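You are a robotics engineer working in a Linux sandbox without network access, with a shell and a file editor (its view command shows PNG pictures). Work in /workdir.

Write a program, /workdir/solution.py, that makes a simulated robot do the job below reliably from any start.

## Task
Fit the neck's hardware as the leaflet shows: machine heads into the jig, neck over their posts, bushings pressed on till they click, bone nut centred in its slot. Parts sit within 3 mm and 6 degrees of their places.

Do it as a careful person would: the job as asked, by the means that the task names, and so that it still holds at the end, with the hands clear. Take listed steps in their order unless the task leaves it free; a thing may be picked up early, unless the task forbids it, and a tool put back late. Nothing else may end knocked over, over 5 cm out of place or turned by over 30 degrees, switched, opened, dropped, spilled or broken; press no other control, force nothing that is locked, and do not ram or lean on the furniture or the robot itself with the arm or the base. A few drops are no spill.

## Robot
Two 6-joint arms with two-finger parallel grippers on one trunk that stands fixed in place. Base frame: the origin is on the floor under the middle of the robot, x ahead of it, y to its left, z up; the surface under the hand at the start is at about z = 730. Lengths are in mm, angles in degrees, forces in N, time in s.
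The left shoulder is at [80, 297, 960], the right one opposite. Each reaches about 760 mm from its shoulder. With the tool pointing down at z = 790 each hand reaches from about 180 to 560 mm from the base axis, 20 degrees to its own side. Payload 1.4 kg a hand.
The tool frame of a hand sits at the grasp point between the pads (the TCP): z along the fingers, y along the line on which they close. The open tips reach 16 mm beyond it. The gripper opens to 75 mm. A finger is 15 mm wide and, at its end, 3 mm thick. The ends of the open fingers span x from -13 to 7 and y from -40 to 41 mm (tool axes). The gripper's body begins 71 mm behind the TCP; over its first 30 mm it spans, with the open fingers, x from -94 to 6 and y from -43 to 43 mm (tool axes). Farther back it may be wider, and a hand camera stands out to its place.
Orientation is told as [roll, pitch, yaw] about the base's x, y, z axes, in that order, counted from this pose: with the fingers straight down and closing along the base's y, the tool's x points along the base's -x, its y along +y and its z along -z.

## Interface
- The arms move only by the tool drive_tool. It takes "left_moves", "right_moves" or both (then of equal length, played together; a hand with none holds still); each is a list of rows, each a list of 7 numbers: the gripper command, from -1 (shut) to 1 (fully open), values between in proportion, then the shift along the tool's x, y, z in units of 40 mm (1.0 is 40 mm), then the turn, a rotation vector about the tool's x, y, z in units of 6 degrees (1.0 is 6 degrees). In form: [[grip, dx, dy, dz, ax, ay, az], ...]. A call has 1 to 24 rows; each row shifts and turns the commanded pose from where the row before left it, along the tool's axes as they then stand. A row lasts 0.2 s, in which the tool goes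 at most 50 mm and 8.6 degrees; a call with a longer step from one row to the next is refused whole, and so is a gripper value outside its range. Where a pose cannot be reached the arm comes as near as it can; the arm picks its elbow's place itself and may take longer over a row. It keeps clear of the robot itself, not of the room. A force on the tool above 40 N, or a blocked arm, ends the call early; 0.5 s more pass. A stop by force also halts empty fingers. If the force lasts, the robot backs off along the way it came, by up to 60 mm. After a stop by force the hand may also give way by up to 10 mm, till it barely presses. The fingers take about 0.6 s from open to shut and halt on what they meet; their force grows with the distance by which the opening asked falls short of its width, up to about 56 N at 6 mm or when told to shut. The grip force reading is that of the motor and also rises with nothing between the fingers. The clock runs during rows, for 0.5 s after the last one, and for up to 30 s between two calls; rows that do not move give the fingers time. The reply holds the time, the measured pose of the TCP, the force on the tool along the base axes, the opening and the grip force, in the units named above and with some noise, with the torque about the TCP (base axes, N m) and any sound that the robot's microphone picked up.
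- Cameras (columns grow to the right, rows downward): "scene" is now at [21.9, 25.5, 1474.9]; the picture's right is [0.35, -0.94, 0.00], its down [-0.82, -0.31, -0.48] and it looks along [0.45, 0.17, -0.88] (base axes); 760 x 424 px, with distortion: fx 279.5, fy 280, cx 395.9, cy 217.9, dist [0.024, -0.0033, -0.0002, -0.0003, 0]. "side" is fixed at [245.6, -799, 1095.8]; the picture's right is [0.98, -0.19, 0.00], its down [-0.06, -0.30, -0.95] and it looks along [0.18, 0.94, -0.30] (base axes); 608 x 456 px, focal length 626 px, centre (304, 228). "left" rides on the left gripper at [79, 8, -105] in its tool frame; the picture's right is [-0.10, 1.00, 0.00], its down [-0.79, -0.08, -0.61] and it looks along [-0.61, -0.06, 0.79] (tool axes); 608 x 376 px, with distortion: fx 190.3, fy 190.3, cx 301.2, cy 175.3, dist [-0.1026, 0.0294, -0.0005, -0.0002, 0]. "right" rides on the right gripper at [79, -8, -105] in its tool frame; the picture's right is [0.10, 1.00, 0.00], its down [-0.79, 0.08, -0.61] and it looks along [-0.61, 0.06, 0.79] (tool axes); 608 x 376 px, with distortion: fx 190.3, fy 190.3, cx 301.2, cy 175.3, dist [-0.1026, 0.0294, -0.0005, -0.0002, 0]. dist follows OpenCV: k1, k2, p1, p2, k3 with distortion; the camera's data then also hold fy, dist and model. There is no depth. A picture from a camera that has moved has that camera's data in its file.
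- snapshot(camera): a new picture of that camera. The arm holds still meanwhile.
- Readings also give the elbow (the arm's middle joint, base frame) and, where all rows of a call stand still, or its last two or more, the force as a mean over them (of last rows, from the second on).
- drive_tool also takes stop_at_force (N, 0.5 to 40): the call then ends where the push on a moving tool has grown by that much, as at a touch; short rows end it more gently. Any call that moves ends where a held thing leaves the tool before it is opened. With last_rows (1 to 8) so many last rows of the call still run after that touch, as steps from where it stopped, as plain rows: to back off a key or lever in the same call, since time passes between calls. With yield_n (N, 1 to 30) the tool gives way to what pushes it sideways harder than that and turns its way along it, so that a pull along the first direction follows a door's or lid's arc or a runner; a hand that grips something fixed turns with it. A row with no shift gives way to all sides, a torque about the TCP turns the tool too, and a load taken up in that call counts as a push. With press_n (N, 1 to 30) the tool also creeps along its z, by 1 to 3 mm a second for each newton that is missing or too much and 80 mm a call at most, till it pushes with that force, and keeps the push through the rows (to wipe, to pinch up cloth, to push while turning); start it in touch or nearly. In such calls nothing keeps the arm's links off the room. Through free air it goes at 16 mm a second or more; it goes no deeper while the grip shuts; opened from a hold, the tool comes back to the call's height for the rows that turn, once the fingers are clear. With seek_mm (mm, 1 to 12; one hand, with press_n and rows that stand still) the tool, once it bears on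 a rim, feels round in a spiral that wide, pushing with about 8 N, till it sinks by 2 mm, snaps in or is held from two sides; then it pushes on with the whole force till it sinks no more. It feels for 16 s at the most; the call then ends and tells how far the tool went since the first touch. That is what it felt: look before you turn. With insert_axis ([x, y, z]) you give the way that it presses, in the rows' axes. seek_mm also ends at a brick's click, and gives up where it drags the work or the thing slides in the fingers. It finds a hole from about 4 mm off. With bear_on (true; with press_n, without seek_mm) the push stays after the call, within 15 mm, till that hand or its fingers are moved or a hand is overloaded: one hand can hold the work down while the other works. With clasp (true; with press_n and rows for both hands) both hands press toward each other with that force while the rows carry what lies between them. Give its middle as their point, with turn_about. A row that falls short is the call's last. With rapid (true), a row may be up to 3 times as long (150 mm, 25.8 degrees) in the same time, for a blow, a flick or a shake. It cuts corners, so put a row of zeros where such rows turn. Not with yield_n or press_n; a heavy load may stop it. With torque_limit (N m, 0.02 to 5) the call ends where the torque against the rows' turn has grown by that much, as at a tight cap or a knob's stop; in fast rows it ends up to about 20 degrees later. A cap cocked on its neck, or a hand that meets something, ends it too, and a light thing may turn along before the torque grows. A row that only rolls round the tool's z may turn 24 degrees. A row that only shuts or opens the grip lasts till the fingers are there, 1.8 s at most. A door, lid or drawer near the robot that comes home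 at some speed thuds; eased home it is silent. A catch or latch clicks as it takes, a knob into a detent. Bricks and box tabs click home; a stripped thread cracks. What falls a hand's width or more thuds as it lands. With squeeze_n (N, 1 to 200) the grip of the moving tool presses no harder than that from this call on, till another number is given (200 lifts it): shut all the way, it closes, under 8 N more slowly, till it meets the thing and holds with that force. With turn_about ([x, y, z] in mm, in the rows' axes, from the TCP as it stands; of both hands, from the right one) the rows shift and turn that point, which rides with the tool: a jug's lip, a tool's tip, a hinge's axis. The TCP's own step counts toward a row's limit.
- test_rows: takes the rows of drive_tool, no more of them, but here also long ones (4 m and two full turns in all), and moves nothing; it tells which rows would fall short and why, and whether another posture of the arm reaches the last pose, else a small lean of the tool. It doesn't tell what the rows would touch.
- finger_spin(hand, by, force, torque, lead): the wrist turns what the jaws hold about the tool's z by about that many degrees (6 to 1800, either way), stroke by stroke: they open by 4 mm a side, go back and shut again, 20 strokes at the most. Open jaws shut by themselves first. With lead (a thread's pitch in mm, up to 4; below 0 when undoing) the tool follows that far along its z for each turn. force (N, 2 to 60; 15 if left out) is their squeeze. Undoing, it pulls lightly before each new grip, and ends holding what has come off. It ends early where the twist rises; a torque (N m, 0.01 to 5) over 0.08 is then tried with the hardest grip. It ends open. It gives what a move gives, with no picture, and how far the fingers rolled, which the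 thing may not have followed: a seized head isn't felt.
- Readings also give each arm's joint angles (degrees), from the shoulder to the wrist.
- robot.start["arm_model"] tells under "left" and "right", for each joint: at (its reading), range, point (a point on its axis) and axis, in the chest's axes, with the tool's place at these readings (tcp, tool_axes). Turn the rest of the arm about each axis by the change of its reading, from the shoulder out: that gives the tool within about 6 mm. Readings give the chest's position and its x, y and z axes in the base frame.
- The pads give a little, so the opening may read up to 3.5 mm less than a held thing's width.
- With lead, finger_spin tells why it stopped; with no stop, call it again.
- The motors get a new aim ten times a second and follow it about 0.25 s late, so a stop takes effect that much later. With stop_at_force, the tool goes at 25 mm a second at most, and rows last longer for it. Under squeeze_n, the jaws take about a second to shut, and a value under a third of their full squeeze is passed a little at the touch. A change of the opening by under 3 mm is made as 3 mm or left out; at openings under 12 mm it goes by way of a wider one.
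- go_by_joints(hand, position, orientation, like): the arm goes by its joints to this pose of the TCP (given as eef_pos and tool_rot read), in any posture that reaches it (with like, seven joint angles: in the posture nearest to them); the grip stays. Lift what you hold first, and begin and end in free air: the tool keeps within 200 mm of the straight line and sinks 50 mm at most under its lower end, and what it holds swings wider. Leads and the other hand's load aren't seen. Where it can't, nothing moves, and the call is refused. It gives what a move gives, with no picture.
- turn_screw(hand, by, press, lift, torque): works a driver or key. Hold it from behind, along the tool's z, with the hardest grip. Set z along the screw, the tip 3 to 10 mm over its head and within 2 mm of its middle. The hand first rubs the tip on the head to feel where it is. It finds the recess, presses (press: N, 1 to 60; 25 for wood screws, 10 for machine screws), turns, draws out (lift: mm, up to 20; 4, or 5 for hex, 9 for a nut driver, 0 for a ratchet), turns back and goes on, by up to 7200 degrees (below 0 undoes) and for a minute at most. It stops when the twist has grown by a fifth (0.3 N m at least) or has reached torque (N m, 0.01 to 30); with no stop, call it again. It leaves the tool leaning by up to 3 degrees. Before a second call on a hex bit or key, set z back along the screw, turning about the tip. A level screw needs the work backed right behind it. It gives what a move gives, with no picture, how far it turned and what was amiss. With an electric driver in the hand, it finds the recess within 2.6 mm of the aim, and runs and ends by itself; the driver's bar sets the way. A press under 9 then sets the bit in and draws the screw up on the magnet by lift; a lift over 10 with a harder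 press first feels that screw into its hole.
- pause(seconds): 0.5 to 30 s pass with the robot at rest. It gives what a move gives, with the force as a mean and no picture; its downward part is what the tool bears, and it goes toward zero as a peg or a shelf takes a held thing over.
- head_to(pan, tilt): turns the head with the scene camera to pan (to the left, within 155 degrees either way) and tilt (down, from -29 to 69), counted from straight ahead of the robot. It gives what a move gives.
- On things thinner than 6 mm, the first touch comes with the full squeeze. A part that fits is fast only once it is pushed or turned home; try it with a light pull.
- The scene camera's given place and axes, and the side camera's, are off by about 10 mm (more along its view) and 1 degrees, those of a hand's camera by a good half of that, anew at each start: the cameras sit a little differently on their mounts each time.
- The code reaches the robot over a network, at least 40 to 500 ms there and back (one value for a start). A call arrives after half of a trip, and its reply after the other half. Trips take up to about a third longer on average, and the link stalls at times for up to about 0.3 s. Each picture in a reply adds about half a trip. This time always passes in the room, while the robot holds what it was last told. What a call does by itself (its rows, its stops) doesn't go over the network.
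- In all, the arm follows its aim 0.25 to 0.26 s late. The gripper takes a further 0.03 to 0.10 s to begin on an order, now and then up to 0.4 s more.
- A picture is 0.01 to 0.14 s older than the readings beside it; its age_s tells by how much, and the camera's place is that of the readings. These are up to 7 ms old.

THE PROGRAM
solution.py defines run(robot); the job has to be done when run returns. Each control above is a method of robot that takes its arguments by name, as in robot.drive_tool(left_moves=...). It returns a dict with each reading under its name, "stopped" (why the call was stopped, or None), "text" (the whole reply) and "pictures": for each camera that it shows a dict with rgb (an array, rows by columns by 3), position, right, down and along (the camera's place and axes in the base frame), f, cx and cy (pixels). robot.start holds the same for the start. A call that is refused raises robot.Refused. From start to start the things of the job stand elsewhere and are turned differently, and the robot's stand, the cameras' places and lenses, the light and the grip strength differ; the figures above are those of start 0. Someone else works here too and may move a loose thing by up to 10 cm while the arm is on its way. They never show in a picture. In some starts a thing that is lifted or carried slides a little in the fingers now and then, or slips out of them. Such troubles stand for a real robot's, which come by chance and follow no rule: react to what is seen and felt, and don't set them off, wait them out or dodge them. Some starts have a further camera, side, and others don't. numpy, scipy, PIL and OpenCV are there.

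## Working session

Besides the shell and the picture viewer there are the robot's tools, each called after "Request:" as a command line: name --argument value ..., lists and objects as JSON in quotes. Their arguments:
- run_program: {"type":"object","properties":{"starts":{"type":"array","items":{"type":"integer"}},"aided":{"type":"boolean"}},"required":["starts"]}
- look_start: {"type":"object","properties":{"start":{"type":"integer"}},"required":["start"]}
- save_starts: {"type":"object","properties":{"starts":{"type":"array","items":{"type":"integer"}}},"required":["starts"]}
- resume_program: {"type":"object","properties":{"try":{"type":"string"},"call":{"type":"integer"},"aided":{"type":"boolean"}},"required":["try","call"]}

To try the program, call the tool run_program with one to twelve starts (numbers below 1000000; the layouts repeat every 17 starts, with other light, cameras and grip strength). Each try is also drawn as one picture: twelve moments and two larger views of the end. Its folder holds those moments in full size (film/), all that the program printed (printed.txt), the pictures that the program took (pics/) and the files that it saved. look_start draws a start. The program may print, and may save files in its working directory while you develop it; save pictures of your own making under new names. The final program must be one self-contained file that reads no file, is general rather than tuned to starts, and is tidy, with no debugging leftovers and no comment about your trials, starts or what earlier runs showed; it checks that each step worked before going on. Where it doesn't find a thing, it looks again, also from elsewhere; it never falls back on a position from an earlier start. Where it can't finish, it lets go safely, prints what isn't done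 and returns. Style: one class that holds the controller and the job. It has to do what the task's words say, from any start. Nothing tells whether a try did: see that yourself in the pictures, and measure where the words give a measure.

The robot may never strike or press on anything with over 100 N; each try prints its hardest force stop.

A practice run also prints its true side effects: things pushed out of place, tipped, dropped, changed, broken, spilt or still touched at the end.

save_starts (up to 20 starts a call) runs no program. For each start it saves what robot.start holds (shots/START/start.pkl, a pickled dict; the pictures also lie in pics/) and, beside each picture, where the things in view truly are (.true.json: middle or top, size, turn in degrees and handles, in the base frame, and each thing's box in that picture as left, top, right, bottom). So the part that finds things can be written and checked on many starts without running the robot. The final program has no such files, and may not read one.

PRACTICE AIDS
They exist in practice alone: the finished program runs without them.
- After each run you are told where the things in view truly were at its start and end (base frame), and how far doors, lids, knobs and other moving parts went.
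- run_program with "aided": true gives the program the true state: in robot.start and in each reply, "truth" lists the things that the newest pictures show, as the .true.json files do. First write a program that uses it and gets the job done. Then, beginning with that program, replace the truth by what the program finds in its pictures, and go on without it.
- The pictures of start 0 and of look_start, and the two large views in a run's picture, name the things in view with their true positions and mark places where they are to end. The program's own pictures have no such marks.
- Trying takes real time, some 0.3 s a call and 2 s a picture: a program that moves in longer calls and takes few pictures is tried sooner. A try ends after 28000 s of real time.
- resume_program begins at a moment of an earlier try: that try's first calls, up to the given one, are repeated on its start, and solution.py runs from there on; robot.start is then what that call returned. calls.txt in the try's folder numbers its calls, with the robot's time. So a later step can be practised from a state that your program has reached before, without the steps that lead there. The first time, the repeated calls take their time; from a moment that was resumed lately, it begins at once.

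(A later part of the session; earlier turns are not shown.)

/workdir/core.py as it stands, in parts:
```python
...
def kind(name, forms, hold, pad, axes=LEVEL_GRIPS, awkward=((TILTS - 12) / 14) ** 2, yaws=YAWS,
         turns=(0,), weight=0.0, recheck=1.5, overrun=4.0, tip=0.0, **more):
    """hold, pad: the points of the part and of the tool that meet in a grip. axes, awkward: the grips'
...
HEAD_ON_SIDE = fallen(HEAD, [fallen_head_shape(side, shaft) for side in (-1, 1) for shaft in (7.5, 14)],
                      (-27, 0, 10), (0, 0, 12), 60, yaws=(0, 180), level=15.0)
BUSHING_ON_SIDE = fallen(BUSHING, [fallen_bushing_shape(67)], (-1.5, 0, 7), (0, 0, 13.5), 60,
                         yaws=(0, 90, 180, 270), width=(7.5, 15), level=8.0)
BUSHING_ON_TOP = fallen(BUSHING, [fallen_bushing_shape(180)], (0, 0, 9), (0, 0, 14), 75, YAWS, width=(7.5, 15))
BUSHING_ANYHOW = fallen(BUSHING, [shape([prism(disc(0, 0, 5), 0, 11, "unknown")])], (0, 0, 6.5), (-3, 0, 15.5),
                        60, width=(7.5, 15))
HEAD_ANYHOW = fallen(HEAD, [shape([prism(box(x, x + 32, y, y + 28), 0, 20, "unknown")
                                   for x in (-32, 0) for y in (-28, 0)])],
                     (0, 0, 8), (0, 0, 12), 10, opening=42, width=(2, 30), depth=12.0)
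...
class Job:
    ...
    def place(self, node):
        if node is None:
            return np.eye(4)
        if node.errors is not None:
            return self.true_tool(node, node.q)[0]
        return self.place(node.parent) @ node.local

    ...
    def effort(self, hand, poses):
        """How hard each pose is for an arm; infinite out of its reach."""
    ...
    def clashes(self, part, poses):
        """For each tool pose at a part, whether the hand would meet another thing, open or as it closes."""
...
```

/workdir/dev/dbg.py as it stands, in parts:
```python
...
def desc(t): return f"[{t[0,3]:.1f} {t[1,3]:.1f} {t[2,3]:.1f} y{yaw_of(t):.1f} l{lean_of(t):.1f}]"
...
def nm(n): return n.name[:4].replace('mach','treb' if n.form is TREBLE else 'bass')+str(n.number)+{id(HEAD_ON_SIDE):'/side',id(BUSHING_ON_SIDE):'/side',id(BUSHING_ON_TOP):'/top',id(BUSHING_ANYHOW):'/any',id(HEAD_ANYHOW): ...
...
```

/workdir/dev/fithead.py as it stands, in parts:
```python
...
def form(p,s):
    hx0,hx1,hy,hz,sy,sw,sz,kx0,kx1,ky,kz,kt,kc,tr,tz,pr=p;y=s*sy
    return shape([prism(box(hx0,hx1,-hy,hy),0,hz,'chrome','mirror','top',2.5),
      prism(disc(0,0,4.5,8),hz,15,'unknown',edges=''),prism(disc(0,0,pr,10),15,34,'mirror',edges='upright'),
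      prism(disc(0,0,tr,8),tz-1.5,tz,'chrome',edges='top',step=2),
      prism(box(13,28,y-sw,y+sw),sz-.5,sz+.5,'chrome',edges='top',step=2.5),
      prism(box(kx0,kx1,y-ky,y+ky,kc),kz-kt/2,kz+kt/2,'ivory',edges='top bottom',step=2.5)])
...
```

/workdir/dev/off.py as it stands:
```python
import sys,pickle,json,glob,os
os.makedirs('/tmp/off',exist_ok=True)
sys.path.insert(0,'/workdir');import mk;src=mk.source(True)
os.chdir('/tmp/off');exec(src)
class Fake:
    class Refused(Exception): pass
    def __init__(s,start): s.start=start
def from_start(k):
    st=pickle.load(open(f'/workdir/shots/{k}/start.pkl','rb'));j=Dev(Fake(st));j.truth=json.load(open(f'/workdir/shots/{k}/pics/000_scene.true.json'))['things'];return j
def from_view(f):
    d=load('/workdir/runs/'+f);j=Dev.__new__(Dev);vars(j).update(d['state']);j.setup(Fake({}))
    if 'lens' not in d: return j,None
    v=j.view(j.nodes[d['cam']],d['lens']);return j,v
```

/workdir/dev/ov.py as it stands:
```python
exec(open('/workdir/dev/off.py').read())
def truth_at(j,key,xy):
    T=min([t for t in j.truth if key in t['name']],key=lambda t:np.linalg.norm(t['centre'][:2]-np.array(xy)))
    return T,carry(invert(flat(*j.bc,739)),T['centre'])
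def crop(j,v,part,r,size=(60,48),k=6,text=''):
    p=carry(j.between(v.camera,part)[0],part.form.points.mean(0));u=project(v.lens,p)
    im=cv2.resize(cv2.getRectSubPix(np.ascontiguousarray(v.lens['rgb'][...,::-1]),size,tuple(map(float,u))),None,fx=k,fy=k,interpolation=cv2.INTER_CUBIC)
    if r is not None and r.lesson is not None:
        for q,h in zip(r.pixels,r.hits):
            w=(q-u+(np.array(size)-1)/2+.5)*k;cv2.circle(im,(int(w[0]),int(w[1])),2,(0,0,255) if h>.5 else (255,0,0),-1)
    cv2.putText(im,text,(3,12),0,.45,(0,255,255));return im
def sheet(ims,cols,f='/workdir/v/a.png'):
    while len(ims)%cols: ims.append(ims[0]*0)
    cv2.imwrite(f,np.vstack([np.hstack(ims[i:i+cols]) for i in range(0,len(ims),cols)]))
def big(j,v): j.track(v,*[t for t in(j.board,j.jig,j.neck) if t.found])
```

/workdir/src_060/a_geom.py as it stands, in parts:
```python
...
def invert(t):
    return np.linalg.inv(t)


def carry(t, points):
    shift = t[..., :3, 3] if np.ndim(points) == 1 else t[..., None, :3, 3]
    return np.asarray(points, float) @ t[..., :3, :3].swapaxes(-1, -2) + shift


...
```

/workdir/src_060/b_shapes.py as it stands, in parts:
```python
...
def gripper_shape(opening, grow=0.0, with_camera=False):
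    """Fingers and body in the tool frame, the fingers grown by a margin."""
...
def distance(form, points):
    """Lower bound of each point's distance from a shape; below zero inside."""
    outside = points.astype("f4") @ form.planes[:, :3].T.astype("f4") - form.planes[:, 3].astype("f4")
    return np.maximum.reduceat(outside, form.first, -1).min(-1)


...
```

```bash
cd /workdir && cat > /tmp/u2.py <<'E'
exec(open('/workdir/dev/ov.py').read())
P=lambda *a:None
for c in (234,266,288):
    j,_=from_view('061_start165/im/c%d.pkl'%c)
    for part in j.parts:
        if part.kind.tip:
            poses=j.place(part)@part.kind.tipping
            print(c,nm(part),desc(part.local),'world',j.place(part)[:3,3].round(),'opening',part.opening,'clash',j.clashes(part,poses),[j.effort(h,poses).round(1) for h in j.hands])
E
python /tmp/u2.py; ls runs/061_start165 runs/061_start165/im | head -20; ls runs/061_start165/im/c*; sed -n 1,200p dev/dbg.py
```

```text
234 bass12/side [-9.8 -149.4 0.0 y149.9 l0.0] world [371. 117. 739.] opening 32 clash [False False  True  True] [array([inf, inf,  1., inf]), array([12.4,  inf,  inf,  inf])]
266 bass12/side [0.4 207.9 0.0 y-150.1 l0.0] world [381. 474. 739.] opening 32 clash [False False  True  True] [array([inf, inf, 0.4, 3.8]), array([inf, inf, inf, inf])]
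288 bass12/side [-0.2 -105.7 -0.0 y150.0 l0.0] world [380. 161. 739.] opening 32 clash [False False  True  True] [array([inf, inf, 0.4, 4.8]), array([inf, inf, inf, inf])]
runs/061_start165:
calls.txt
film
film.png
im
kicks.txt
log.txt
pics
printed.txt
solution.py

runs/061_start165/im:
000.jpg
000.pkl
001.jpg
001.pkl
002.jpg
002.pkl
003.jpg
003.pkl
runs/061_start165/im/c113.pkl
runs/061_start165/im/c138.pkl
runs/061_start165/im/c164.pkl
runs/061_start165/im/c180.pkl
runs/061_start165/im/c189.pkl
runs/061_start165/im/c21.pkl
runs/061_start165/im/c212.pkl
runs/061_start165/im/c234.pkl
runs/061_start165/im/c243.pkl
runs/061_start165/im/c266.pkl
runs/061_start165/im/c288.pkl
runs/061_start165/im/c311.pkl
runs/061_start165/im/c335.pkl
runs/061_start165/im/c359.pkl
runs/061_start165/im/c383.pkl
runs/061_start165/im/c407.pkl
runs/061_start165/im/c44.pkl
runs/061_start165/im/c451.pkl
runs/061_start165/im/c496.pkl
runs/061_start165/im/c523.pkl
runs/061_start165/im/c531.pkl
runs/061_start165/im/c539.pkl
runs/061_start165/im/c56.pkl
runs/061_start165/im/c62.pkl
runs/061_start165/im/c85.pkl
import pickle,time,os,traceback
np.set_printoptions(suppress=True,linewidth=220,precision=2)
LOG=open('log.txt','w');T0=time.time()
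def P(*a): print(*a,file=LOG,flush=True)
def six(v): return np.r_[v[:3],v[3:]/DEG].round(2)
def desc(t): return f"[{t[0,3]:.1f} {t[1,3]:.1f} {t[2,3]:.1f} y{yaw_of(t):.1f} l{lean_of(t):.1f}]"
def tdesc(t): return f"[{t[0,3]:.1f} {t[1,3]:.1f} {t[2,3]:.1f} y{wrap(yaw_of(t)+180):.0f} t{np.arcsin(t[2,0]*-1)/DEG:.0f}]"
CONST={k:globals()[k] for k in('HEAD','BUSHING','NUT','NECK','TREBLE','BASS')}
CONST.update({'S%d'%i:s for i,(f,s) in enumerate(HEAD_SEATS)})
CONST.update(NS=NUT_IN_SLOT,BF=BUSHING.forms[0],NF=NUT.forms[0],KF=NECK.forms[0],JF=jig_shape(),OF=board_shape())
CONST.update(HA=HEAD_ANYHOW,HAF=HEAD_ANYHOW.forms[0],BA=BUSHING_ANYHOW,BAF=BUSHING_ANYHOW.forms[0],HS=HEAD_ON_SIDE,BS=BUSHING_ON_SIDE,BT=BUSHING_ON_TOP,BSF=BUSHING_ON_SIDE.forms[0],BTF=BUSHING_ON_TOP.forms[0],**{'HS%d'%i:f for i,f in enumerate(HEAD_ON_SIDE.forms)})
class Pk(pickle.Pickler):
    def persistent_id(s,o):
        if isinstance(o,(SimpleNamespace,np.ndarray)):
            for k,v in CONST.items():
                if v is o: return k
class Up(pickle.Unpickler):
    def persistent_load(s,k): return CONST[k]
def save(o,f): Pk(open(f,'wb')).dump(o)
def load(f):
    d=Up(open(f,'rb')).load();d['state'].setdefault('taken_spots',[])
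    for n in d['state']['nodes']:
        if not hasattr(n,'faint'): n.faint=False
        if hasattr(n,'kind') and not hasattr(n,'opening'): n.opening=n.kind.opening
    return d
def nm(n): return n.name[:4].replace('mach','treb' if n.form is TREBLE else 'bass')+str(n.number)+{id(HEAD_ON_SIDE):'/side',id(BUSHING_ON_SIDE):'/side',id(BUSHING_ON_TOP):'/top',id(BUSHING_ANYHOW):'/any',id(HEAD_ANYHOW):'/any'}.get(id(getattr(n,'kind',0)),'')
class Counted:
    def __init__(s,robot,job): s._r,s._j=robot,job;s.start=robot.start;s.Refused=robot.Refused
    def __getattr__(s,k):
        def f(**a):
            if time.time()-T0>globals().get('MAXREAL',900): raise KeyError('out of real time')
            s._j.calls+=1;t=time.time();r=getattr(s._r,k)(**a);s._j.spent[k]=s._j.spent.get(k,0)+np.array([1,time.time()-t])
            if r.get('truth') and k=='snapshot': s._j.truth=r['truth']
            return r
        return f
class Dev(Job):
    def __init__(s,robot):
        s.n=0;s.truth=robot.start.get('truth');s.calls=0;s.spent={};s.setup(robot);super().__init__(s.robot);s.jig.form=CONST['JF'];s.board.form=CONST['OF']
    def new_node(s,*a,**k):
        n=super().new_node(*a,**k);n.number=len(s.nodes)-1;return n
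    def setup(s,robot): s.t0=time.process_time();os.makedirs('im',exist_ok=True);s.cur=None;s.robot=Counted(robot,s)
    def snap(s): return dict({k:v for k,v in vars(s).items() if k not in('robot','cur','t0','trouble')},reply=dict(s.reply,pictures=None,truth=None))
    def flush(s):
        if s.cur is not None: cv2.imwrite(f'im/{s.cur.n:03d}.jpg',s.cur.draw[...,::-1],[1,88])
    def view(s,camera,lens=None):
        s.flush();v=super().view(camera,lens);v.n=s.n;s.n+=1;v.draw=cv2.resize(v.lens['rgb'],None,fx=2,fy=2,interpolation=cv2.INTER_CUBIC);s.cur=v
        P(f'VIEW {v.n} {camera.name} t={s.reply["time_s"]} call={s.calls} cpu={time.process_time()-s.t0:.0f}',tdesc(s.place(camera.parent)))
        save(dict(lens=v.lens,cam=camera.number,state=s.snap()),f'im/{v.n:03d}.pkl')
        return v
    def match(s,view,nodes,*a,**k):
        r=super().match(view,nodes,*a,**k)
        if r.lesson is not None:
            s.last=r.pixels,r.hits
            P('    match',*[nm(n) for n in nodes],r.share.round(2),r.length.round(0),'surp %.1f'%r.surprise,six(r.lesson[2][:6]))
        else: P('    match',*[nm(n) for n in nodes],'unseen')
        s.lessons=getattr(view,'lessons',[])+[r];view.lessons=s.lessons
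        return r
    def learn(s,*a):
        for r in getattr(s.cur,'lessons',[]):
            if r.lesson is not None and r.lesson[0] is a[0]:
                for u,h in zip(r.pixels,r.hits): cv2.circle(s.cur.draw,(int((u[0]*2+.5)*8),int((u[1]*2+.5)*8)),7,(255,0,0) if h>.5 else (0,0,255),-1,cv2.LINE_AA,3)
        s.lessons=None;super().learn(*a)
    def snap(s): return dict({k:v for k,v in vars(s).items() if k not in('robot','cur','t0','trouble','lessons','last')},reply=dict(s.reply,pictures=None,truth=None))
    def take(s,reply):
        super().take(reply)
        x=[l for l in reply['text'].split('\n') if l and not l.startswith(('left_','right_','time_s','chest','head pan','left joints','right joints','stops so far'))]
        if x or reply['stopped']: P('   !!',reply['stopped'],x)
    def versus(s,p):
        if not s.truth: return ''
        key={'machine head':'machine','bushing':'bushing','nut':'nut','neck':'neck','jig':'jig'}[p.name]
        mid={'machine':[16,2 if p.form is TREBLE else -2,18.5],'bushing':[0,0,5],'nut':[0,0,5],'neck':[0,240.2,12.5],'jig':[0,249.2,19]}[key]
        c=carry(s.place(p),mid);b=[t for t in s.truth if 'board' in t['name']]
        if b: s.bc=b[0]['centre'][:2]
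        if hasattr(s,'bc'): c=carry(flat(*s.bc,739)@invert(s.place(s.board)),c)
        T=sorted([t for t in s.truth if key in t['name']],key=lambda t:np.linalg.norm(t['centre']-c))
        return f"err {(c-T[0]['centre']).round(1)} true {T[0]['name'][:4]} {T[0]['centre']} y{T[0]['yaw']} l{T[0]['tilt']}" if T else 'not shown'
    def track(s,view,*things,**k):
        r=super().track(view,*things,**k)
        if len(things)==1 and things[0] is not s.board: P('     ',nm(things[0]),r,desc(s.between(s.board,things[0])[0]),s.versus(things[0]))
        elif s.neck.parent in s.hands or s.watcher: P('      neck',desc(s.between(s.jig,s.neck)[0]),s.versus(s.neck))
        return r
    def choose(s,view,part,*a,**k):
        r=super().choose(view,part,*a,**k);P('   choose',nm(part),r,desc(part.local),s.versus(part) if r else '');return r
    def is_bare(s,*a):
        r=super().is_bare(*a);P('   bare',r);return r
    def find_brass(s,view,part,*a):
        r=super().find_brass(view,part,*a);P('   brass',nm(part),r,desc(part.local),s.versus(part) if r else '');return r
    def blots(s,*a):
        r=super().blots(*a)
        if r: P('   blots',*map(desc,r))
        return r
    def lies_on_its_side(s,view,part,point):
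        r=super().lies_on_its_side(view,part,point);P('   outline',nm(part),r,desc(part.local),s.versus(part) if r else point.round());return r
    def follow(s,hand,path,*a,**k):
        super().follow(hand,path,*a,**k);P('    moved',len(path),'short',((path[-1]-hand.q)/DEG).round(2),gap(s.true_tool(hand,path[-1])[0],s.place(hand))[:3].round(1),'F',s.reply[hand.name+'_contact_force'])
    def command(s,hand,path,rapid=False):
        q=hand.q;r=super().command(hand,path,rapid)
        if len(path)==3: print(*((path[0]-path[1])/DEG).round(2)[3:],*((hand.q-q)/DEG).round(2)[3:],*(q/DEG).round()[3:],hand.name,file=open('kicks.txt','a'))
        return r
    def trim(s,hand,goal,point,tol):
        c=s.calls;r=super().trim(hand,goal,point,tol);ch=s.steer(hand,goal,point)*[0,0,0,1,1,1]
        P(f'    trim {r:.1f} ->',(s.point_jacobian(hand,point)[:2]@ch).round(2),'yaw %.2f'%(ch[5]/DEG),s.calls-c,'kicks',(hand.kick[:,3:]/DEG).ravel().round(1));return r
    def plan(s,part,base,seat,*a,**k):
        t=time.process_time();r=super().plan(part,base,seat,*a,**k)
        P('PLAN',nm(part),desc(s.place(part)),r[0].name,'from',tdesc(s.place(part)@r[1]),'to',nm(r[2]),tdesc(s.place(r[2])@r[3]@r[1]),'cpu %.1f'%(time.process_time()-t));return r
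    def mark(s,tag):
        P(f'MARK {tag} call={s.calls} t={s.reply["time_s"]}');save(dict(state=s.snap()),f'im/c{s.calls}.pkl')
    def carry_on(s,part,base,seat,*a,**k):
        s.mark('carry');r=super().carry_on(part,base,seat,*a,**k);P('CARRIED',nm(part),r);return r
    def logged(s,f):
        try: return f()
        except RuntimeError as e:
            P('TROUBLE',e,'call',s.calls,'view',s.n-1);s.mark('trouble');s.troubles=getattr(s,'troubles',0)+1
            if s.troubles>=globals().get('MAXTROUBLE',99): raise KeyError('too much trouble: %s'%e)
            raise
    def persist(s,step): super().persist(lambda:s.logged(step))
    def find_lost(s): s.logged(super().find_lost)
    def empty_hands(s): s.logged(super().empty_hands)
    def draw_jig_near(s):
        s.mark('draw');r=super().draw_jig_near();P('DRAWN',r,desc(s.jig.local),s.versus(s.jig));return r
    def nut_is_centred(s,hand):
        a=s.nut.local[:3,3].round(1);r=super().nut_is_centred(hand);T=s.truth or [];true=np.nan
        b=[t['centre'][:2] for t in T if 'bushing' in t['name']]
        if len(b)==6:
            n,k=([t['centre'][:2] for t in T if key in t['name']][0] for key in('nut','neck'))
            m=np.mean(b,0);w=np.array(k)-m;w/=np.linalg.norm(w);true=(np.array(n)-m)@[w[1],-w[0]]
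        P('GAUGE',r,a,s.nut.local[:3,3].round(1),'true %.1f'%true);return r
    def set_down(s,hand,part,*a): P('SETDOWN',nm(part),tdesc(s.place(hand)));super().set_down(hand,part,*a);P('   set down',tdesc(s.place(hand)))
    def stand_up(s,part): s.mark('stand');P('STANDUP',nm(part),desc(part.local),s.versus(part));s.logged(lambda:Job.stand_up(s,part))
    def survey(s):
        super().survey()
        for p in s.things[1:]: P('FOUND',nm(p),desc(p.local),s.versus(p))
    def search(s,parts,near=None):
        s.searches=getattr(s,'searches',0)+1
        if s.searches>globals().get('MAXSEARCH',3): raise KeyError('too many searches')
        P('SEARCH',near);super().search(parts,near)
    def press(s,b):
        s.mark('press');r=super().press(b);P('PRESSED',nm(b),s.versus(b));return r
    def push(s,hand,point,force):
        a=s.place(hand);super().push(hand,point,force);P('   push',force,(hand.q/DEG).round(),tdesc(a),'moved',six(gap(s.place(hand)@pose(point),a@pose(point))),'click',s.click_heard)
    def release(s,hand,part,base):
        P('   release',nm(part),'on',nm(base),desc(s.between(base,part)[0]),'w',s.opening(hand));super().release(hand,part,base)
    def set_fingers(s,hand,o):
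        super().set_fingers(hand,o);P('    fingers',o,'->',s.opening(hand))
    def attach(s,node,parent):
        super().attach(node,parent)
        if parent is not None and parent.errors is not None: P('   in hand',nm(node),carry(node.local,carry(node.kind.grips[0,0],node.kind.pad))-node.kind.pad)
def run(robot):
    global T0;T0=time.time()
    if 'RESUME' in globals():
        j=Dev.__new__(Dev);vars(j).update(load('/workdir/runs/'+RESUME)['state']);j.setup(robot);j.spent={}
    else: j=Dev(robot)
    try: script(j)
    except (LookupError,RuntimeError) as e: P('GAVE UP',traceback.format_exc()[-900:]);print('gave up',e)
    except Exception: P('CRASH',traceback.format_exc());print(traceback.format_exc()[-300:])
    j.flush();j.mark('end');P('cpu',time.process_time()-j.t0,j.spent)
```

```bash
cd /workdir && sed -n '/^def gripper_shape/,/^def [a-f,h-z]/p' src/b_shapes.py; sed -n '/^def fallen_head_shape/,/^def [a-e,g-z]/p;/^def head_shape/,/^def [a-g,i-z]/p' src/b_shapes.py; grep -n "FINGER_" src/a_geom.py src/b_shapes.py | head; sed -n '/^def attitude/,/^def [a-g,i-z]/p' src/a_geom.py; cat > /tmp/u3.py <<'E'
exec(open('/workdir/dev/ov.py').read())
for sort in (HEAD_ON_SIDE,BUSHING_ON_SIDE,BUSHING_ON_TOP,BUSHING_ANYHOW,HEAD_ANYHOW):
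    g=gripper_shape(sort.opening,with_camera=True)
    print(sort.name,sort.tip,[ (carry(t,g.corners)[:,2].min().round(1),carry(t,g.corners)[carry(t,g.corners)[:,2].argmin()].round()) for t in sort.tipping[:4]])
j,_=from_view('061_start165/im/c266.pkl')
part=[p for p in j.parts if p.kind.tip][0]
poses=j.place(part)@part.kind.tipping
g=gripper_shape(part.opening,with_camera=True)
for thing in j.things:
    seen=invert(poses)@j.place(thing)
    print(nm(thing),distance(thing.form,carry(invert(seen),g.corners)).min(-1).round(1),distance(g,carry(seen,thing.form.points)).min(-1).round(1))
E
python /tmp/u3.py
```

```text
def gripper_shape(opening, grow=0.0, with_camera=False):
    """Fingers and body in the tool frame, the fingers grown by a margin."""
    outline = np.vstack([(FINGER_TIP, 2.6, -6.5, 0.2), FINGER, (-58, 28, -100, 3)])
    solids = [prism(box(-100, 8, -48, 48), -100, -58, "unknown", edges="")]
    if with_camera:
        solids.append(prism(box(8, 106, -24, 24), -150, -102, "unknown", edges=""))
    for side in (-1, 1):
        for part in (outline[[0, 4, 6]], outline[[6, 10]], outline[10:]):
            points = [(x, side * (opening / 2 + y), z + grow) for z, outer, back, inner in part
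                      for x in (FINGER_FRONT + grow, back - grow) for y in (inner - grow, outer + grow)]
            solids.append(hull(points, "unknown"))
    return shape(solids)


def cast(scene, origin, rays):
def head_shape(shaft):
    """Origin under the post, x toward the key, whose shaft runs at y = shaft."""
    return shape([
        prism(box(-8.2, 12.1, -9.2, 9.2), 0, 9.8, "chrome", "mirror", "top", 2.5),
        prism(disc(0, 0, 4.5, 8), 9.8, 15, "unknown", edges=""),
        prism(disc(0, 0, 2.85, 10), 15, POST_HEIGHT - 3, "mirror", edges="upright"),
        prism(disc(0, 0, 2.15, 8), POST_HEIGHT - 1.6, POST_HEIGHT - 0.1, "chrome", edges="top", step=2),
        prism(box(13, 27.5, shaft - 1.45, shaft + 1.45), 7.3, 8.3, "chrome", edges="top", step=2.5),
        prism(box(27.2, 40.8, shaft - 9.35, shaft + 9.35, 1.9), 7.4, 8.1, "ivory", edges="top bottom", step=2.5)])


def bushing_shape():
def fallen_head_shape(side, shaft):
    """A head on its side: the post toward -x, the key to this side of y, and its shaft at this height."""
    return shape([
        prism(box(-9.3, -0.3, -8.2 * side, 12.1 * side), 0, 18.4, "chrome", "mirror", "top", 2.5),
        prism(box(-POST_HEIGHT, -15, -2, 2), 10.5, 10.7, "chrome", edges="top", step=2.5),
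        prism(box(-7.5, -4.9, 15 * side, 27.2 * side), shaft + 0.8, shaft + 1, "chrome", edges="top", step=2.5),
        prism(box(-8.7, -3.7, 27.5 * side, 40.5 * side), shaft - 4, shaft + 9.3, "chrome", "mirror", "top", 2.5)])


def fallen_bushing_shape(lean):
    """A bushing that leans by so many degrees toward -x, with the origin under its middle."""
    form, place = bushing_shape(), pose(axes=about(-ALONG, lean)) @ flat(z=-SHANK_LENGTH)
    place = flat(z=-carry(place, form.corners)[:, 2].min()) @ place
    form.corners, form.skin, form.points = (carry(place, points) for points in (form.corners, form.skin, form.points))
    form.pieces = form.pieces @ place[:3, :3].T
    form.planes = (form.planes * [1, 1, 1, -1]) @ invert(place) * [1, 1, 1, -1]
    return form


def nut_shape(side, edges):
src/b_shapes.py:29:FINGER_FRONT, FINGER_TIP = 5.85, 16.0
src/b_shapes.py:176:    outline = np.vstack([(FINGER_TIP, 2.6, -6.5, 0.2), FINGER, (-58, 28, -100, 3)])
src/b_shapes.py:183:                      for x in (FINGER_FRONT + grow, back - grow) for y in (inner - grow, outer + grow)]
def attitude(yaw, tilt):
    """Tool axes with a level closing line: fingers tilted away from the camera, then turned."""
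    return about(UP, yaw) @ about(-ALONG, tilt) @ np.diag([-1.0, 1.0, -1.0])


def holding(point, pad, axes):
    """Tool poses with these axes that bring the point `pad` of the tool to a point."""
    return pose(point - axes @ pad, axes)


machine head 60 [(np.float64(3.9), array([-31., -16.,   4.])), (np.float64(3.4), array([-29., -16.,   3.])), (np.float64(4.5), array([-32.,  16.,   4.])), (np.float64(3.6), array([-31.,  16.,   4.]))]
bushing 60 [(np.float64(2.3), array([ -6., -14.,   2.])), (np.float64(1.6), array([ -5., -14.,   2.])), (np.float64(2.9), array([-7., 14.,  3.])), (np.float64(2.0), array([-6., 14.,  2.]))]
bushing 75 [(np.float64(3.7), array([ -3., -14.,   4.])), (np.float64(3.6), array([ -3., -14.,   4.])), (np.float64(4.0), array([-5., 14.,  4.])), (np.float64(3.8), array([-4., 14.,  4.]))]
bushing 60 [(np.float64(2.3), array([ -8., -14.,   2.])), (np.float64(1.0), array([ -7., -14.,   1.])), (np.float64(5.1), array([-3., 14.,  5.])), (np.float64(4.6), array([-3., 14.,  5.]))]
machine head 10 [(np.float64(1.6), array([  4., -21.,   2.])), (np.float64(3.0), array([ -5., -21.,   3.])), (np.float64(1.4), array([ 2., 21.,  1.])), (np.float64(4.0), array([ 6., 21.,  4.]))]
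boar5 [3.9 3.4 4.5 3.6] [52.7 31.3 42.3 20.8]
jig6 [15.3 12.5  8.3  2.5] [14.2 11.8  1.3 -6.6]
neck7 [74.  85.3 99.8 99.8] [67.9 71.8 66.4 71.6]
nut8 [66.4 69.8 62.2 68.1] [58.5 61.8 64.3 61.3]
treb9 [420.4 425.6 432.3 433.9] [389.3 389.3 389.3 389.3]
bass10 [346.4 356.  361.3 373.7] [357.6 357.6 357.6 357.6]
bass11 [383.4 393.  398.3 410.7] [389.6 389.6 389.6 389.6]
bass12/side [ 6.4  8.7 11.  10.7] [ 7.1  9.1 13.4 13.7]
treb13 [383.4 391.4 398.2 399.7] [357.3 357.3 357.3 357.3]
treb14 [346.4 356.  361.3 365.5] [325.2 325.2 325.2 325.2]
bush15 [125.1 139.8 134.9 150.3] [126.3 140.5 137.7 129.6]
bush16 [120.2 129.8 135.7 147.5] [111.2 128.8 106.5 111.2]
bush17 [ 98.  107.  129.9 140.5] [115.6 120.  118.6 113.2]
bush18 [160.  169.8 175.1 186.6] [140.5 142.1 140.5 140.5]
bush19 [ 98.  107.  127.9 133.6] [102.6 107.4  86.8 102.6]
bush20 [162.5 177.5 175.  188.3] [134.8 161.1 150.5 147.1]
```

```bash
cd /workdir && for s in 163 165 168 170; do echo == $s; grep -E "DROPPED|LANDED|TROUBLE|STANDUP|SETDOWN|GAVE|brass .* True|outline" runs/061_start$s/log.txt | cut -c1-190 | head -34; done
```

```text
== 163
DROPPED bass9 row 10 [103.5 -244.5 64.6 y-0.2 l0.1]
TROUBLE dropped call 184 view 48
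LANDED bass9 view 49 err [-13.6 -38.3  50. ] true bass [577.0, -58.0, 772.0] y-90.0 l0
GAVE UP ^^^
== 165
DROPPED treb13 row 6 [40.9 -193.2 64.1 y177.7 l0.3]
TROUBLE dropped call 56 view 15
LANDED treb13 view 16 err [-34.9  14.7  49.8] true treb [453.0, 41.0, 772.0] y-90.0 l0
DROPPED bass12 row 10 [-11.2 -346.4 63.5 y-45.4 l7.5]
TROUBLE dropped call 180 view 44
LANDED bass12 view 45 err [-34.6   1.6  75.6] true bass [428.0, -113.0, 743.0] y-30.0 l117
STANDUP bass12/any [23.6 -354.7 0.0 y-146.5 l0.0] err [-24.9   1.1  14.5] true bass [428.0, -113.0, 743.0] y-30.0 l117
SETDOWN bass12/any [401.5 -91.6 777.2 y34 t35]
STANDUP bass12/side [-33.7 -273.8 -0.0 y160.4 l0.0] err [-26.1  28.4   6.5] true bass [372.0, -45.0, 751.0] y-62.0 l90
STANDUP bass12/side [-9.8 -149.4 0.0 y149.9 l0.0] err [-20.6  32.3   6.5] true bass [392.0, 78.0, 751.0] y-72.0 l90
TROUBLE the fingers do not get round a machine head call 243 view 60
STANDUP bass12/side [-9.9 -149.2 0.2 y150.4 l0.1] err [-20.8  32.5   6.7] true bass [392.0, 78.0, 751.0] y-72.0 l90
STANDUP bass12/side [0.4 207.9 0.0 y-150.1 l0.0] err [-38.5  -1.3   6.5] true bass [418.0, 453.0, 751.0] y-12.0 l90
STANDUP bass12/side [-0.2 -105.7 -0.0 y150.0 l0.0] err [-21.1  33.    6.5] true bass [402.0, 121.0, 751.0] y-72.0 l90
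STANDUP bass12/side [-0.4 209.0 -0.0 y-150.0 l0.0] err [-38.2  -1.3   6.5] true bass [417.0, 454.0, 751.0] y-12.0 l90
STANDUP bass12/side [0.8 -105.8 -0.0 y150.0 l0.0] err [-21.   32.9   6.5] true bass [403.0, 121.0, 751.0] y-72.0 l90
STANDUP bass12/side [-0.4 209.7 0.0 y-150.1 l0.0] err [-38.2  -1.5   6.5] true bass [417.0, 455.0, 751.0] y-12.0 l90
STANDUP bass12/side [-0.8 -104.8 0.0 y149.9 l0.0] err [-20.7  32.9   6.5] true bass [401.0, 122.0, 751.0] y-72.0 l90
SETDOWN bass12/side [405.3 146.5 776.9 y-30 t-15]
GAVE UP                       ~~~~~~~~~~~~~~~~^^^^^^^^^^^^^^^^^^^^^^^
== 168
DROPPED treb12 row 5 [-44.5 211.8 65.9 y-124.5 l1.2]
TROUBLE dropped call 174 view 41
LANDED treb12 view 42 err [-13.7  24.7  66.8] true bass [506.0, 423.0, 757.0] y-45.0 l0
DROPPED bass9 row 7 [41.9 -244.9 62.3 y0.2 l0.4]
TROUBLE dropped call 300 view 70
LANDED bass9 view 71 err [-30.2  -0.5  48. ] true bass [632.0, 4.0, 772.0] y-93.0 l0
STANDUP bass9/side [-24.4 -162.8 -0.1 y68.3 l0.0] err [29.4 25.3  6.5] true bass [498.0, 76.0, 751.0] y-157.0 l90
SETDOWN bass9/side [515.1 56.9 776.4 y69 t35]
DROPPED bush18 row 9 [57.4 -173.7 81.7 y-15.8 l0.3]
TROUBLE dropped call 431 view 106
LANDED bush18 view 107 err [ 67.6 -68.5  81.8] true bras [534.0, 145.0, 744.0] y86.0 l180
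STANDUP bush18/top [-10.2 -105.3 0.0 y0.0 l0.0] err [-0.2 -0.3  0. ] true bras [534.0, 145.0, 744.0] y86.0 l180
SETDOWN bush18/top [536.4 148.1 780.2 y-15 t44]
   brass bush18/any True [-139.1 -22.3 0.0 y0.0 l0.0] err [-1.1  0.7 -1. ] true bras [406.0, 227.0, 745.0] y24.0 l67
   outline bush18/top False [-139.1 -22.3 0.0 y0.0 l0.0] [-139.  -22.    0.]
STANDUP bush18/top [-137.7 -22.6 0.0 y0.0 l0.0] err [ 0.3  0.4 -1. ] true bras [406.0, 227.0, 745.0] y24.0 l67
TROUBLE a bushing is not where it was call 477 view 116
   brass bush18/any True [-138.8 -23.0 0.0 y0.0 l0.0] err [-0.8  0.  -1. ] true bras [406.0, 227.0, 745.0] y24.0 l67
   outline bush18/top False [-138.8 -23.0 0.0 y0.0 l0.0] [-139.  -23.    0.]
   brass bush18/any True [-138.6 -22.0 0.0 y0.0 l0.0] err [-0.6  1.  -1. ] true bras [406.0, 227.0, 745.0] y24.0 l67
STANDUP bush18/any [-138.6 -22.0 0.0 y0.0 l0.0] err [-0.6  1.  -1. ] true bras [406.0, 227.0, 745.0] y24.0 l67
SETDOWN bush18/any [404.1 229.4 778.3 y0 t25]
   brass bush18/any True [-124.7 21.1 0.0 y0.0 l0.0] err [ 1.3  0.1 -2. ] true bras [418.0, 271.0, 746.0] y-61.0 l90
   outline bush18/side True [-125.1 20.7 0.0 y-30.0 l0.0] err [ 0.9 -0.3 -2. ] true bras [418.0, 271.0, 746.0] y-61.0 l90
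STANDUP bush18/side [-125.1 20.7 0.0 y-30.0 l0.0] err [ 0.9 -0.3 -2. ] true bras [418.0, 271.0, 746.0] y-61.0 l90
TROUBLE a bushing is not where it was call 523 view 127
   brass bush18/any True [-125.4 20.4 0.0 y0.0 l0.0] err [ 0.6 -0.6 -2. ] true bras [418.0, 271.0, 746.0] y-61.0 l90
   outline bush18/top False [-125.4 20.4 0.0 y0.0 l0.0] [-125.   20.    0.]
   brass bush18/any True [-125.0 21.0 0.0 y0.0 l0.0] err [ 1. -0. -2.] true bras [418.0, 271.0, 746.0] y-61.0 l90
STANDUP bush18/any [-125.0 21.0 0.0 y0.0 l0.0] err [ 1. -0. -2.] true bras [418.0, 271.0, 746.0] y-61.0 l90
SETDOWN bush18/any [418.2 273.5 778.2 y0 t26]
STANDUP bush18/top [-123.8 21.5 0.0 y0.0 l0.0] err [-0.8  0.5  0. ] true bras [421.0, 271.0, 744.0] y147.0 l180
SETDOWN bush18/top [421.3 272.5 778.9 y0 t43]
   brass bush18/any True [-137.0 19.1 0.0 y0.0 l0.0] err [-1.   1.1 -1. ] true bras [408.0, 268.0, 745.0] y-12.0 l67
== 170
TROUBLE the right arm was stopped: None call 38 view 11
DROPPED treb13 row 5 [78.7 -209.1 65.3 y179.5 l0.4]
TROUBLE dropped call 57 view 15
LANDED treb13 view 16 err [86.4 19.7 66.3] true bass [370.0, -80.0, 757.0] y-86.0 l0
STANDUP bass13/side [35.8 -118.7 6.3 y-86.6 l0.0] err [ 14.7 -31.8   9.8] true treb [414.0, 47.0, 754.0] y1.0 l90
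SETDOWN bass13/side [412.6 69.1 784.1 y-81 t25]
TROUBLE the right arm was stopped: None call 109 view 27
STANDUP bass12/any [38.4 -114.4 0.0 y124.5 l0.0] err [-8.   5.9 -4.5] true treb [433.0, 44.0, 762.0] y-80.0 l104
STANDUP bass12/any [-9.5 211.2 0.0 y150.9 l0.0] err [-7.5  2.7 -6.5] true treb [379.0, 368.0, 764.0] y15.0 l90
SETDOWN bass12/any [371.1 361.6 780.3 y-29 t-0]
STANDUP bass12/any [-2.0 222.1 0.0 y-173.7 l0.0] err [-9.1 -6.7 -4.5] true treb [385.0, 379.0, 762.0] y22.0 l104
SETDOWN bass12/any [378.4 370.9 778.8 y7 t0]
STANDUP bass12/any [-6.6 212.5 0.0 y155.5 l0.0] err [-7.4  2.  -6.5] true treb [381.0, 369.0, 764.0] y20.0 l90
SETDOWN bass12/any [374.6 362.3 779.6 y-24 t-0]
DROPPED bass12/any row 2 [2.3 208.9 31.4 y165.0 l10.4]
TROUBLE dropped call 213 view 53
SETDOWN bass12/any [379.9 359.2 791.8 y-15 t10]
STANDUP bass12/any [8.4 209.5 0.0 y-180.0 l0.0] err [-8.6 -9.5 -7.5] true treb [395.0, 371.0, 765.0] y-1.0 l91
TROUBLE the fingers did not close on a machine head call 233 view 57
LANDED bass12/any view 58 err [ -3.5 -12.5  -6.3] true treb [390.0, 374.0, 764.0] y-27.0 l90
STANDUP bass12/any [-3.5 217.2 0.0 y111.3 l0.0] err [-3.4  8.8 -6.5] true treb [390.0, 374.0, 764.0] y-27.0 l90
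TROUBLE the left wrist does not follow call 255 view 61
STANDUP bass12/any [-3.5 217.2 0.0 y111.3 l0.0] err [-3.4  8.8 -6.5] true treb [390.0, 374.0, 764.0] y-27.0 l90
TROUBLE the fingers do not get round a machine head call 306 view 66
STANDUP bass12/any [-3.5 217.2 0.0 y111.3 l0.0] err [-8.4  5.8 -6.5] true treb [395.0, 377.0, 764.0] y-29.0 l90
TROUBLE the fingers did not close on a machine head call 324 view 68
GAVE UP Traceback (most recent call last):
```

```bash
cd /workdir && sed -n '/^def outline_fits/,$p' src/c_image.py; sed -n '/^def greenness/,/^def /p' src/c_image.py; grep -n -B8 -A3 -E "outline" runs/061_start168/log.txt | grep -E "VIEW|outline|choose|match" | cut -c1-170 | head -60
```

```text
def outline_fits(view, frame, shapes):
    """Lays (shape, pose) pairs on a brass spot on the felt round a frame's origin: each one's misfit and shift."""
    cell, play, fits = 0.4, 6.0, []
    brass = view.image @ YELLOW / (view.image.sum(2) + 20)
    top = top_view(view.lens, brass, frame, (14 + play,) * 2, cell)
    top = np.clip((top - np.median(top)) / 0.2, 0, 1)
    rays = carry(frame, grid_of(*[np.arange(-14, 14, cell)] * 2))
    for form, place in shapes:
        depth = cast([(form, frame @ place)], np.zeros(3), rays.reshape(-1, 3))[0].reshape(rays.shape[:2])
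        outline = np.minimum(cv2.GaussianBlur(np.isfinite(depth).astype("f4"), (0, 0), 1.1 / cell) * 1.6, 1)
        misfit, _, at, _ = cv2.minMaxLoc(cv2.matchTemplate(top, outline, cv2.TM_SQDIFF) / outline.sum())
        fits.append((misfit, flat(*(np.array(at) * cell - play))))
    return zip(*fits)


def sightings(view, frame, half, cell, yaws, tint, stamps):
    """Where stamps match the top view of a picture, compared in one tint: (score, stamp, pose), best first."""
    image, found = view.image @ tint, []
    for yaw in yaws:
        top = top_view(view.lens, image, frame @ flat(yaw=yaw), half, cell)
        for number, (colours, corner) in enumerate(stamps):
            template = (colours @ tint).astype("f4")
            contrast = cv2.matchTemplate(top, template, cv2.TM_CCOEFF) / template.var() / template.size
            score = cv2.matchTemplate(top, template, cv2.TM_CCOEFF_NORMED) * np.clip(contrast / 0.4, 0, 1)
            for peak in np.argwhere((score > 0.35) & (score == cv2.dilate(score, np.ones((9, 9))))):
                place = flat(yaw=yaw) @ flat(*(peak[::-1] * cell - half - corner))
                found.append((score[tuple(peak)], number, place))
    return sorted(found, key=lambda item: -item[0])


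def greenness(image):
    red, green, blue = np.moveaxis(image, -1, 0)
    return np.minimum(1.5 * green - red - 0.5 * blue, 2 * (green - red))


def project(lens, points):
940-   choose bush18 False [-139.2 -22.0 0.0 y0.0 l0.0] 
943-VIEW 115 left t=965.1 call=472 cpu=162 [421.5 228.1 826.3 y-15 t-5]
944-    match boar5 jig6 neck7 [0.9  0.89 0.86] [373. 448. 389.] surp 1.9 [-0.41 -1.3   0.16  0.07 -0.07 -0.2 ]
945-    match bush18 [0.21] [39.] surp 1.0 [-0.85  1.78 -0.02 -0.03 -0.01 -0.01]
946-    match bush18/top [0.54] [35.] surp 0.7 [ 1.37 -0.33 -0.   -0.   -0.    0.  ]
947-   choose bush18/top False [-139.1 -22.3 0.0 y0.0 l0.0] 
948:   outline bush18/top False [-139.1 -22.3 0.0 y0.0 l0.0] [-139.  -22.    0.]
949-    match bush18 [0.21] [39.] surp 1.0 [-0.85  1.78 -0.02 -0.03 -0.01 -0.01]
950-    match bush18/top [0.54] [35.] surp 0.7 [ 1.37 -0.33 -0.   -0.   -0.    0.  ]
951-    match bush18/top [0.54] [35.] surp 0.7 [ 1.37 -0.33 -0.   -0.   -0.    0.  ]
973-   choose bush18 False [-10.3 -17.9 8.0 y0.0 l0.0] 
976-VIEW 118 left t=990.2 call=485 cpu=167 [423.0 226.0 822.8 y-15 t-5]
977-    match boar5 jig6 neck7 [0.84 0.84 0.91] [363. 394. 376.] surp 1.0 [ 0.08  0.35  0.18  0.07 -0.08  0.09]
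978-    match bush18 [0.21] [40.] surp 1.2 [-1.33  2.03 -0.02 -0.04 -0.02 -0.01]
979-    match bush18/top [0.48] [35.] surp 0.7 [ 1.22  0.48 -0.   -0.01 -0.   -0.  ]
980-   choose bush18/top False [-138.8 -23.0 0.0 y0.0 l0.0] 
981:   outline bush18/top False [-138.8 -23.0 0.0 y0.0 l0.0] [-139.  -23.    0.]
982-    match bush18 [0.21] [40.] surp 1.2 [-1.33  2.03 -0.02 -0.04 -0.02 -0.01]
983-    match bush18/top [0.48] [35.] surp 0.7 [ 1.22  0.48 -0.   -0.01 -0.   -0.  ]
984-   choose bush18/top False [-138.8 -23.0 0.0 y0.0 l0.0] 
1033-   choose bush18 False [-9.4 -15.3 8.0 y0.0 l0.0] 
1036-VIEW 126 left t=1052.0 call=519 cpu=176 [437.3 273.8 824.3 y0 t-5]
1037-    match boar5 jig6 neck7 [0.88 0.86 0.8 ] [591. 477. 371.] surp 1.4 [-0.3   0.7  -0.26  0.01  0.1   0.07]
1038-    match bush18 [0.25] [42.] surp 1.4 [ 0.16 -2.92  0.01  0.04  0.    0.01]
1039-    match bush18/top [0.48] [38.] surp 0.6 [ 1.1  -0.47  0.01 -0.    0.01  0.  ]
1040-   choose bush18/top False [-124.7 21.1 0.0 y0.0 l0.0] 
1041:   outline bush18/side True [-125.1 20.7 0.0 y-30.0 l0.0] err [ 0.9 -0.3 -2. ] true bras [418.0, 271.0, 746.0] y-61.0 l90
1068-   choose bush18 False [-9.5 -16.7 8.0 y0.0 l0.0] 
1071-VIEW 130 left t=1076.1 call=534 cpu=182 [435.9 272.0 824.3 y-0 t-5]
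1072-    match boar5 jig6 neck7 [0.87 0.87 0.82] [612. 476. 376.] surp 1.2 [-0.23  0.31 -0.25  0.01  0.11  0.07]
1073-    match bush18 [0.22] [42.] surp 1.5 [ 1.21 -2.86  0.01  0.04  0.02  0.01]
1074-    match bush18/top [0.46] [37.] surp 0.7 [ 1.33  0.34  0.   -0.    0.01 -0.  ]
1075-   choose bush18/top False [-125.4 20.4 0.0 y0.0 l0.0] 
1076:   outline bush18/top False [-125.4 20.4 0.0 y0.0 l0.0] [-125.   20.    0.]
1077-    match bush18 [0.22] [42.] surp 1.5 [ 1.21 -2.86  0.01  0.04  0.02  0.01]
1078-    match bush18/top [0.46] [37.] surp 0.7 [ 1.33  0.34  0.   -0.    0.01 -0.  ]
1079-   choose bush18/top False [-125.4 20.4 0.0 y0.0 l0.0] 
1164-   choose bush18 False [-138.5 19.2 0.0 y0.0 l0.0] 
1167-VIEW 144 left t=1186.1 call=590 cpu=196 [424.5 270.6 826.7 y0 t-5]
1168-    match boar5 jig6 neck7 [0.93 0.84 0.8 ] [618. 371. 346.] surp 0.9 [-0.21  0.12 -0.19 -0.    0.02  0.02]
1169-    match bush18 [0.23] [41.] surp 0.7 [-0.75  1.32 -0.01 -0.02 -0.01 -0.  ]
1170-    match bush18/top [0.52] [36.] surp 0.7 [ 1.31  0.11 -0.   -0.   -0.   -0.  ]
1171-   choose bush18/top False [-137.0 19.1 0.0 y0.0 l0.0] 
1172:   outline bush18/top False [-137.0 19.1 0.0 y0.0 l0.0] [-137.   19.    0.]
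1173-    match bush18 [0.23] [41.] surp 0.7 [-0.75  1.32 -0.01 -0.02 -0.01 -0.  ]
1174-    match bush18/top [0.52] [36.] surp 0.7 [ 1.31  0.11 -0.   -0.   -0.   -0.  ]
1175-    match bush18/top [0.52] [36.] surp 0.7 [ 1.31  0.11 -0.   -0.   -0.   -0.  ]
1195-   choose bush18 False [-137.8 18.7 0.0 y0.0 l0.0] 
1198-VIEW 147 left t=1210.3 call=603 cpu=200 [424.8 269.8 821.8 y0 t-5]
1199-    match boar5 jig6 neck7 [0.9  0.79 0.8 ] [602. 370. 357.] surp 1.3 [-0.66 -0.88 -0.17  0.02  0.01 -0.11]
1200-    match bush18 [0.32] [42.] surp 0.7 [-0.71  1.32 -0.01 -0.02 -0.01 -0.  ]
1201-    match bush18/top [0.51] [37.] surp 0.8 [ 1.52 -0.07 -0.   -0.   -0.   -0.  ]
1202-   choose bush18/top False [-137.2 19.1 0.0 y0.0 l0.0] 
1203:   outline bush18/top False [-137.2 19.1 0.0 y0.0 l0.0] [-137.   19.    0.]
1204-    match bush18 [0.32] [42.] surp 0.7 [-0.71  1.32 -0.01 -0.02 -0.01 -0.  ]
1205-    match bush18/top [0.51] [37.] surp 0.8 [ 1.52 -0.07 -0.   -0.   -0.   -0.  ]
1206-    match bush18/top [0.51] [37.] surp 0.8 [ 1.52 -0.07 -0.   -0.   -0.   -0.  ]
1261-   choose bush18 False [-9.4 -16.7 8.0 y0.0 l0.0] 
1264-VIEW 155 left t=1279.1 call=640 cpu=210 [428.4 273.9 825.4 y0 t-5]
1265-    match boar5 jig6 neck7 [0.9  0.83 0.79] [616. 392. 359.] surp 1.0 [-0.32  0.05  0.11  0.03  0.04  0.03]
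```

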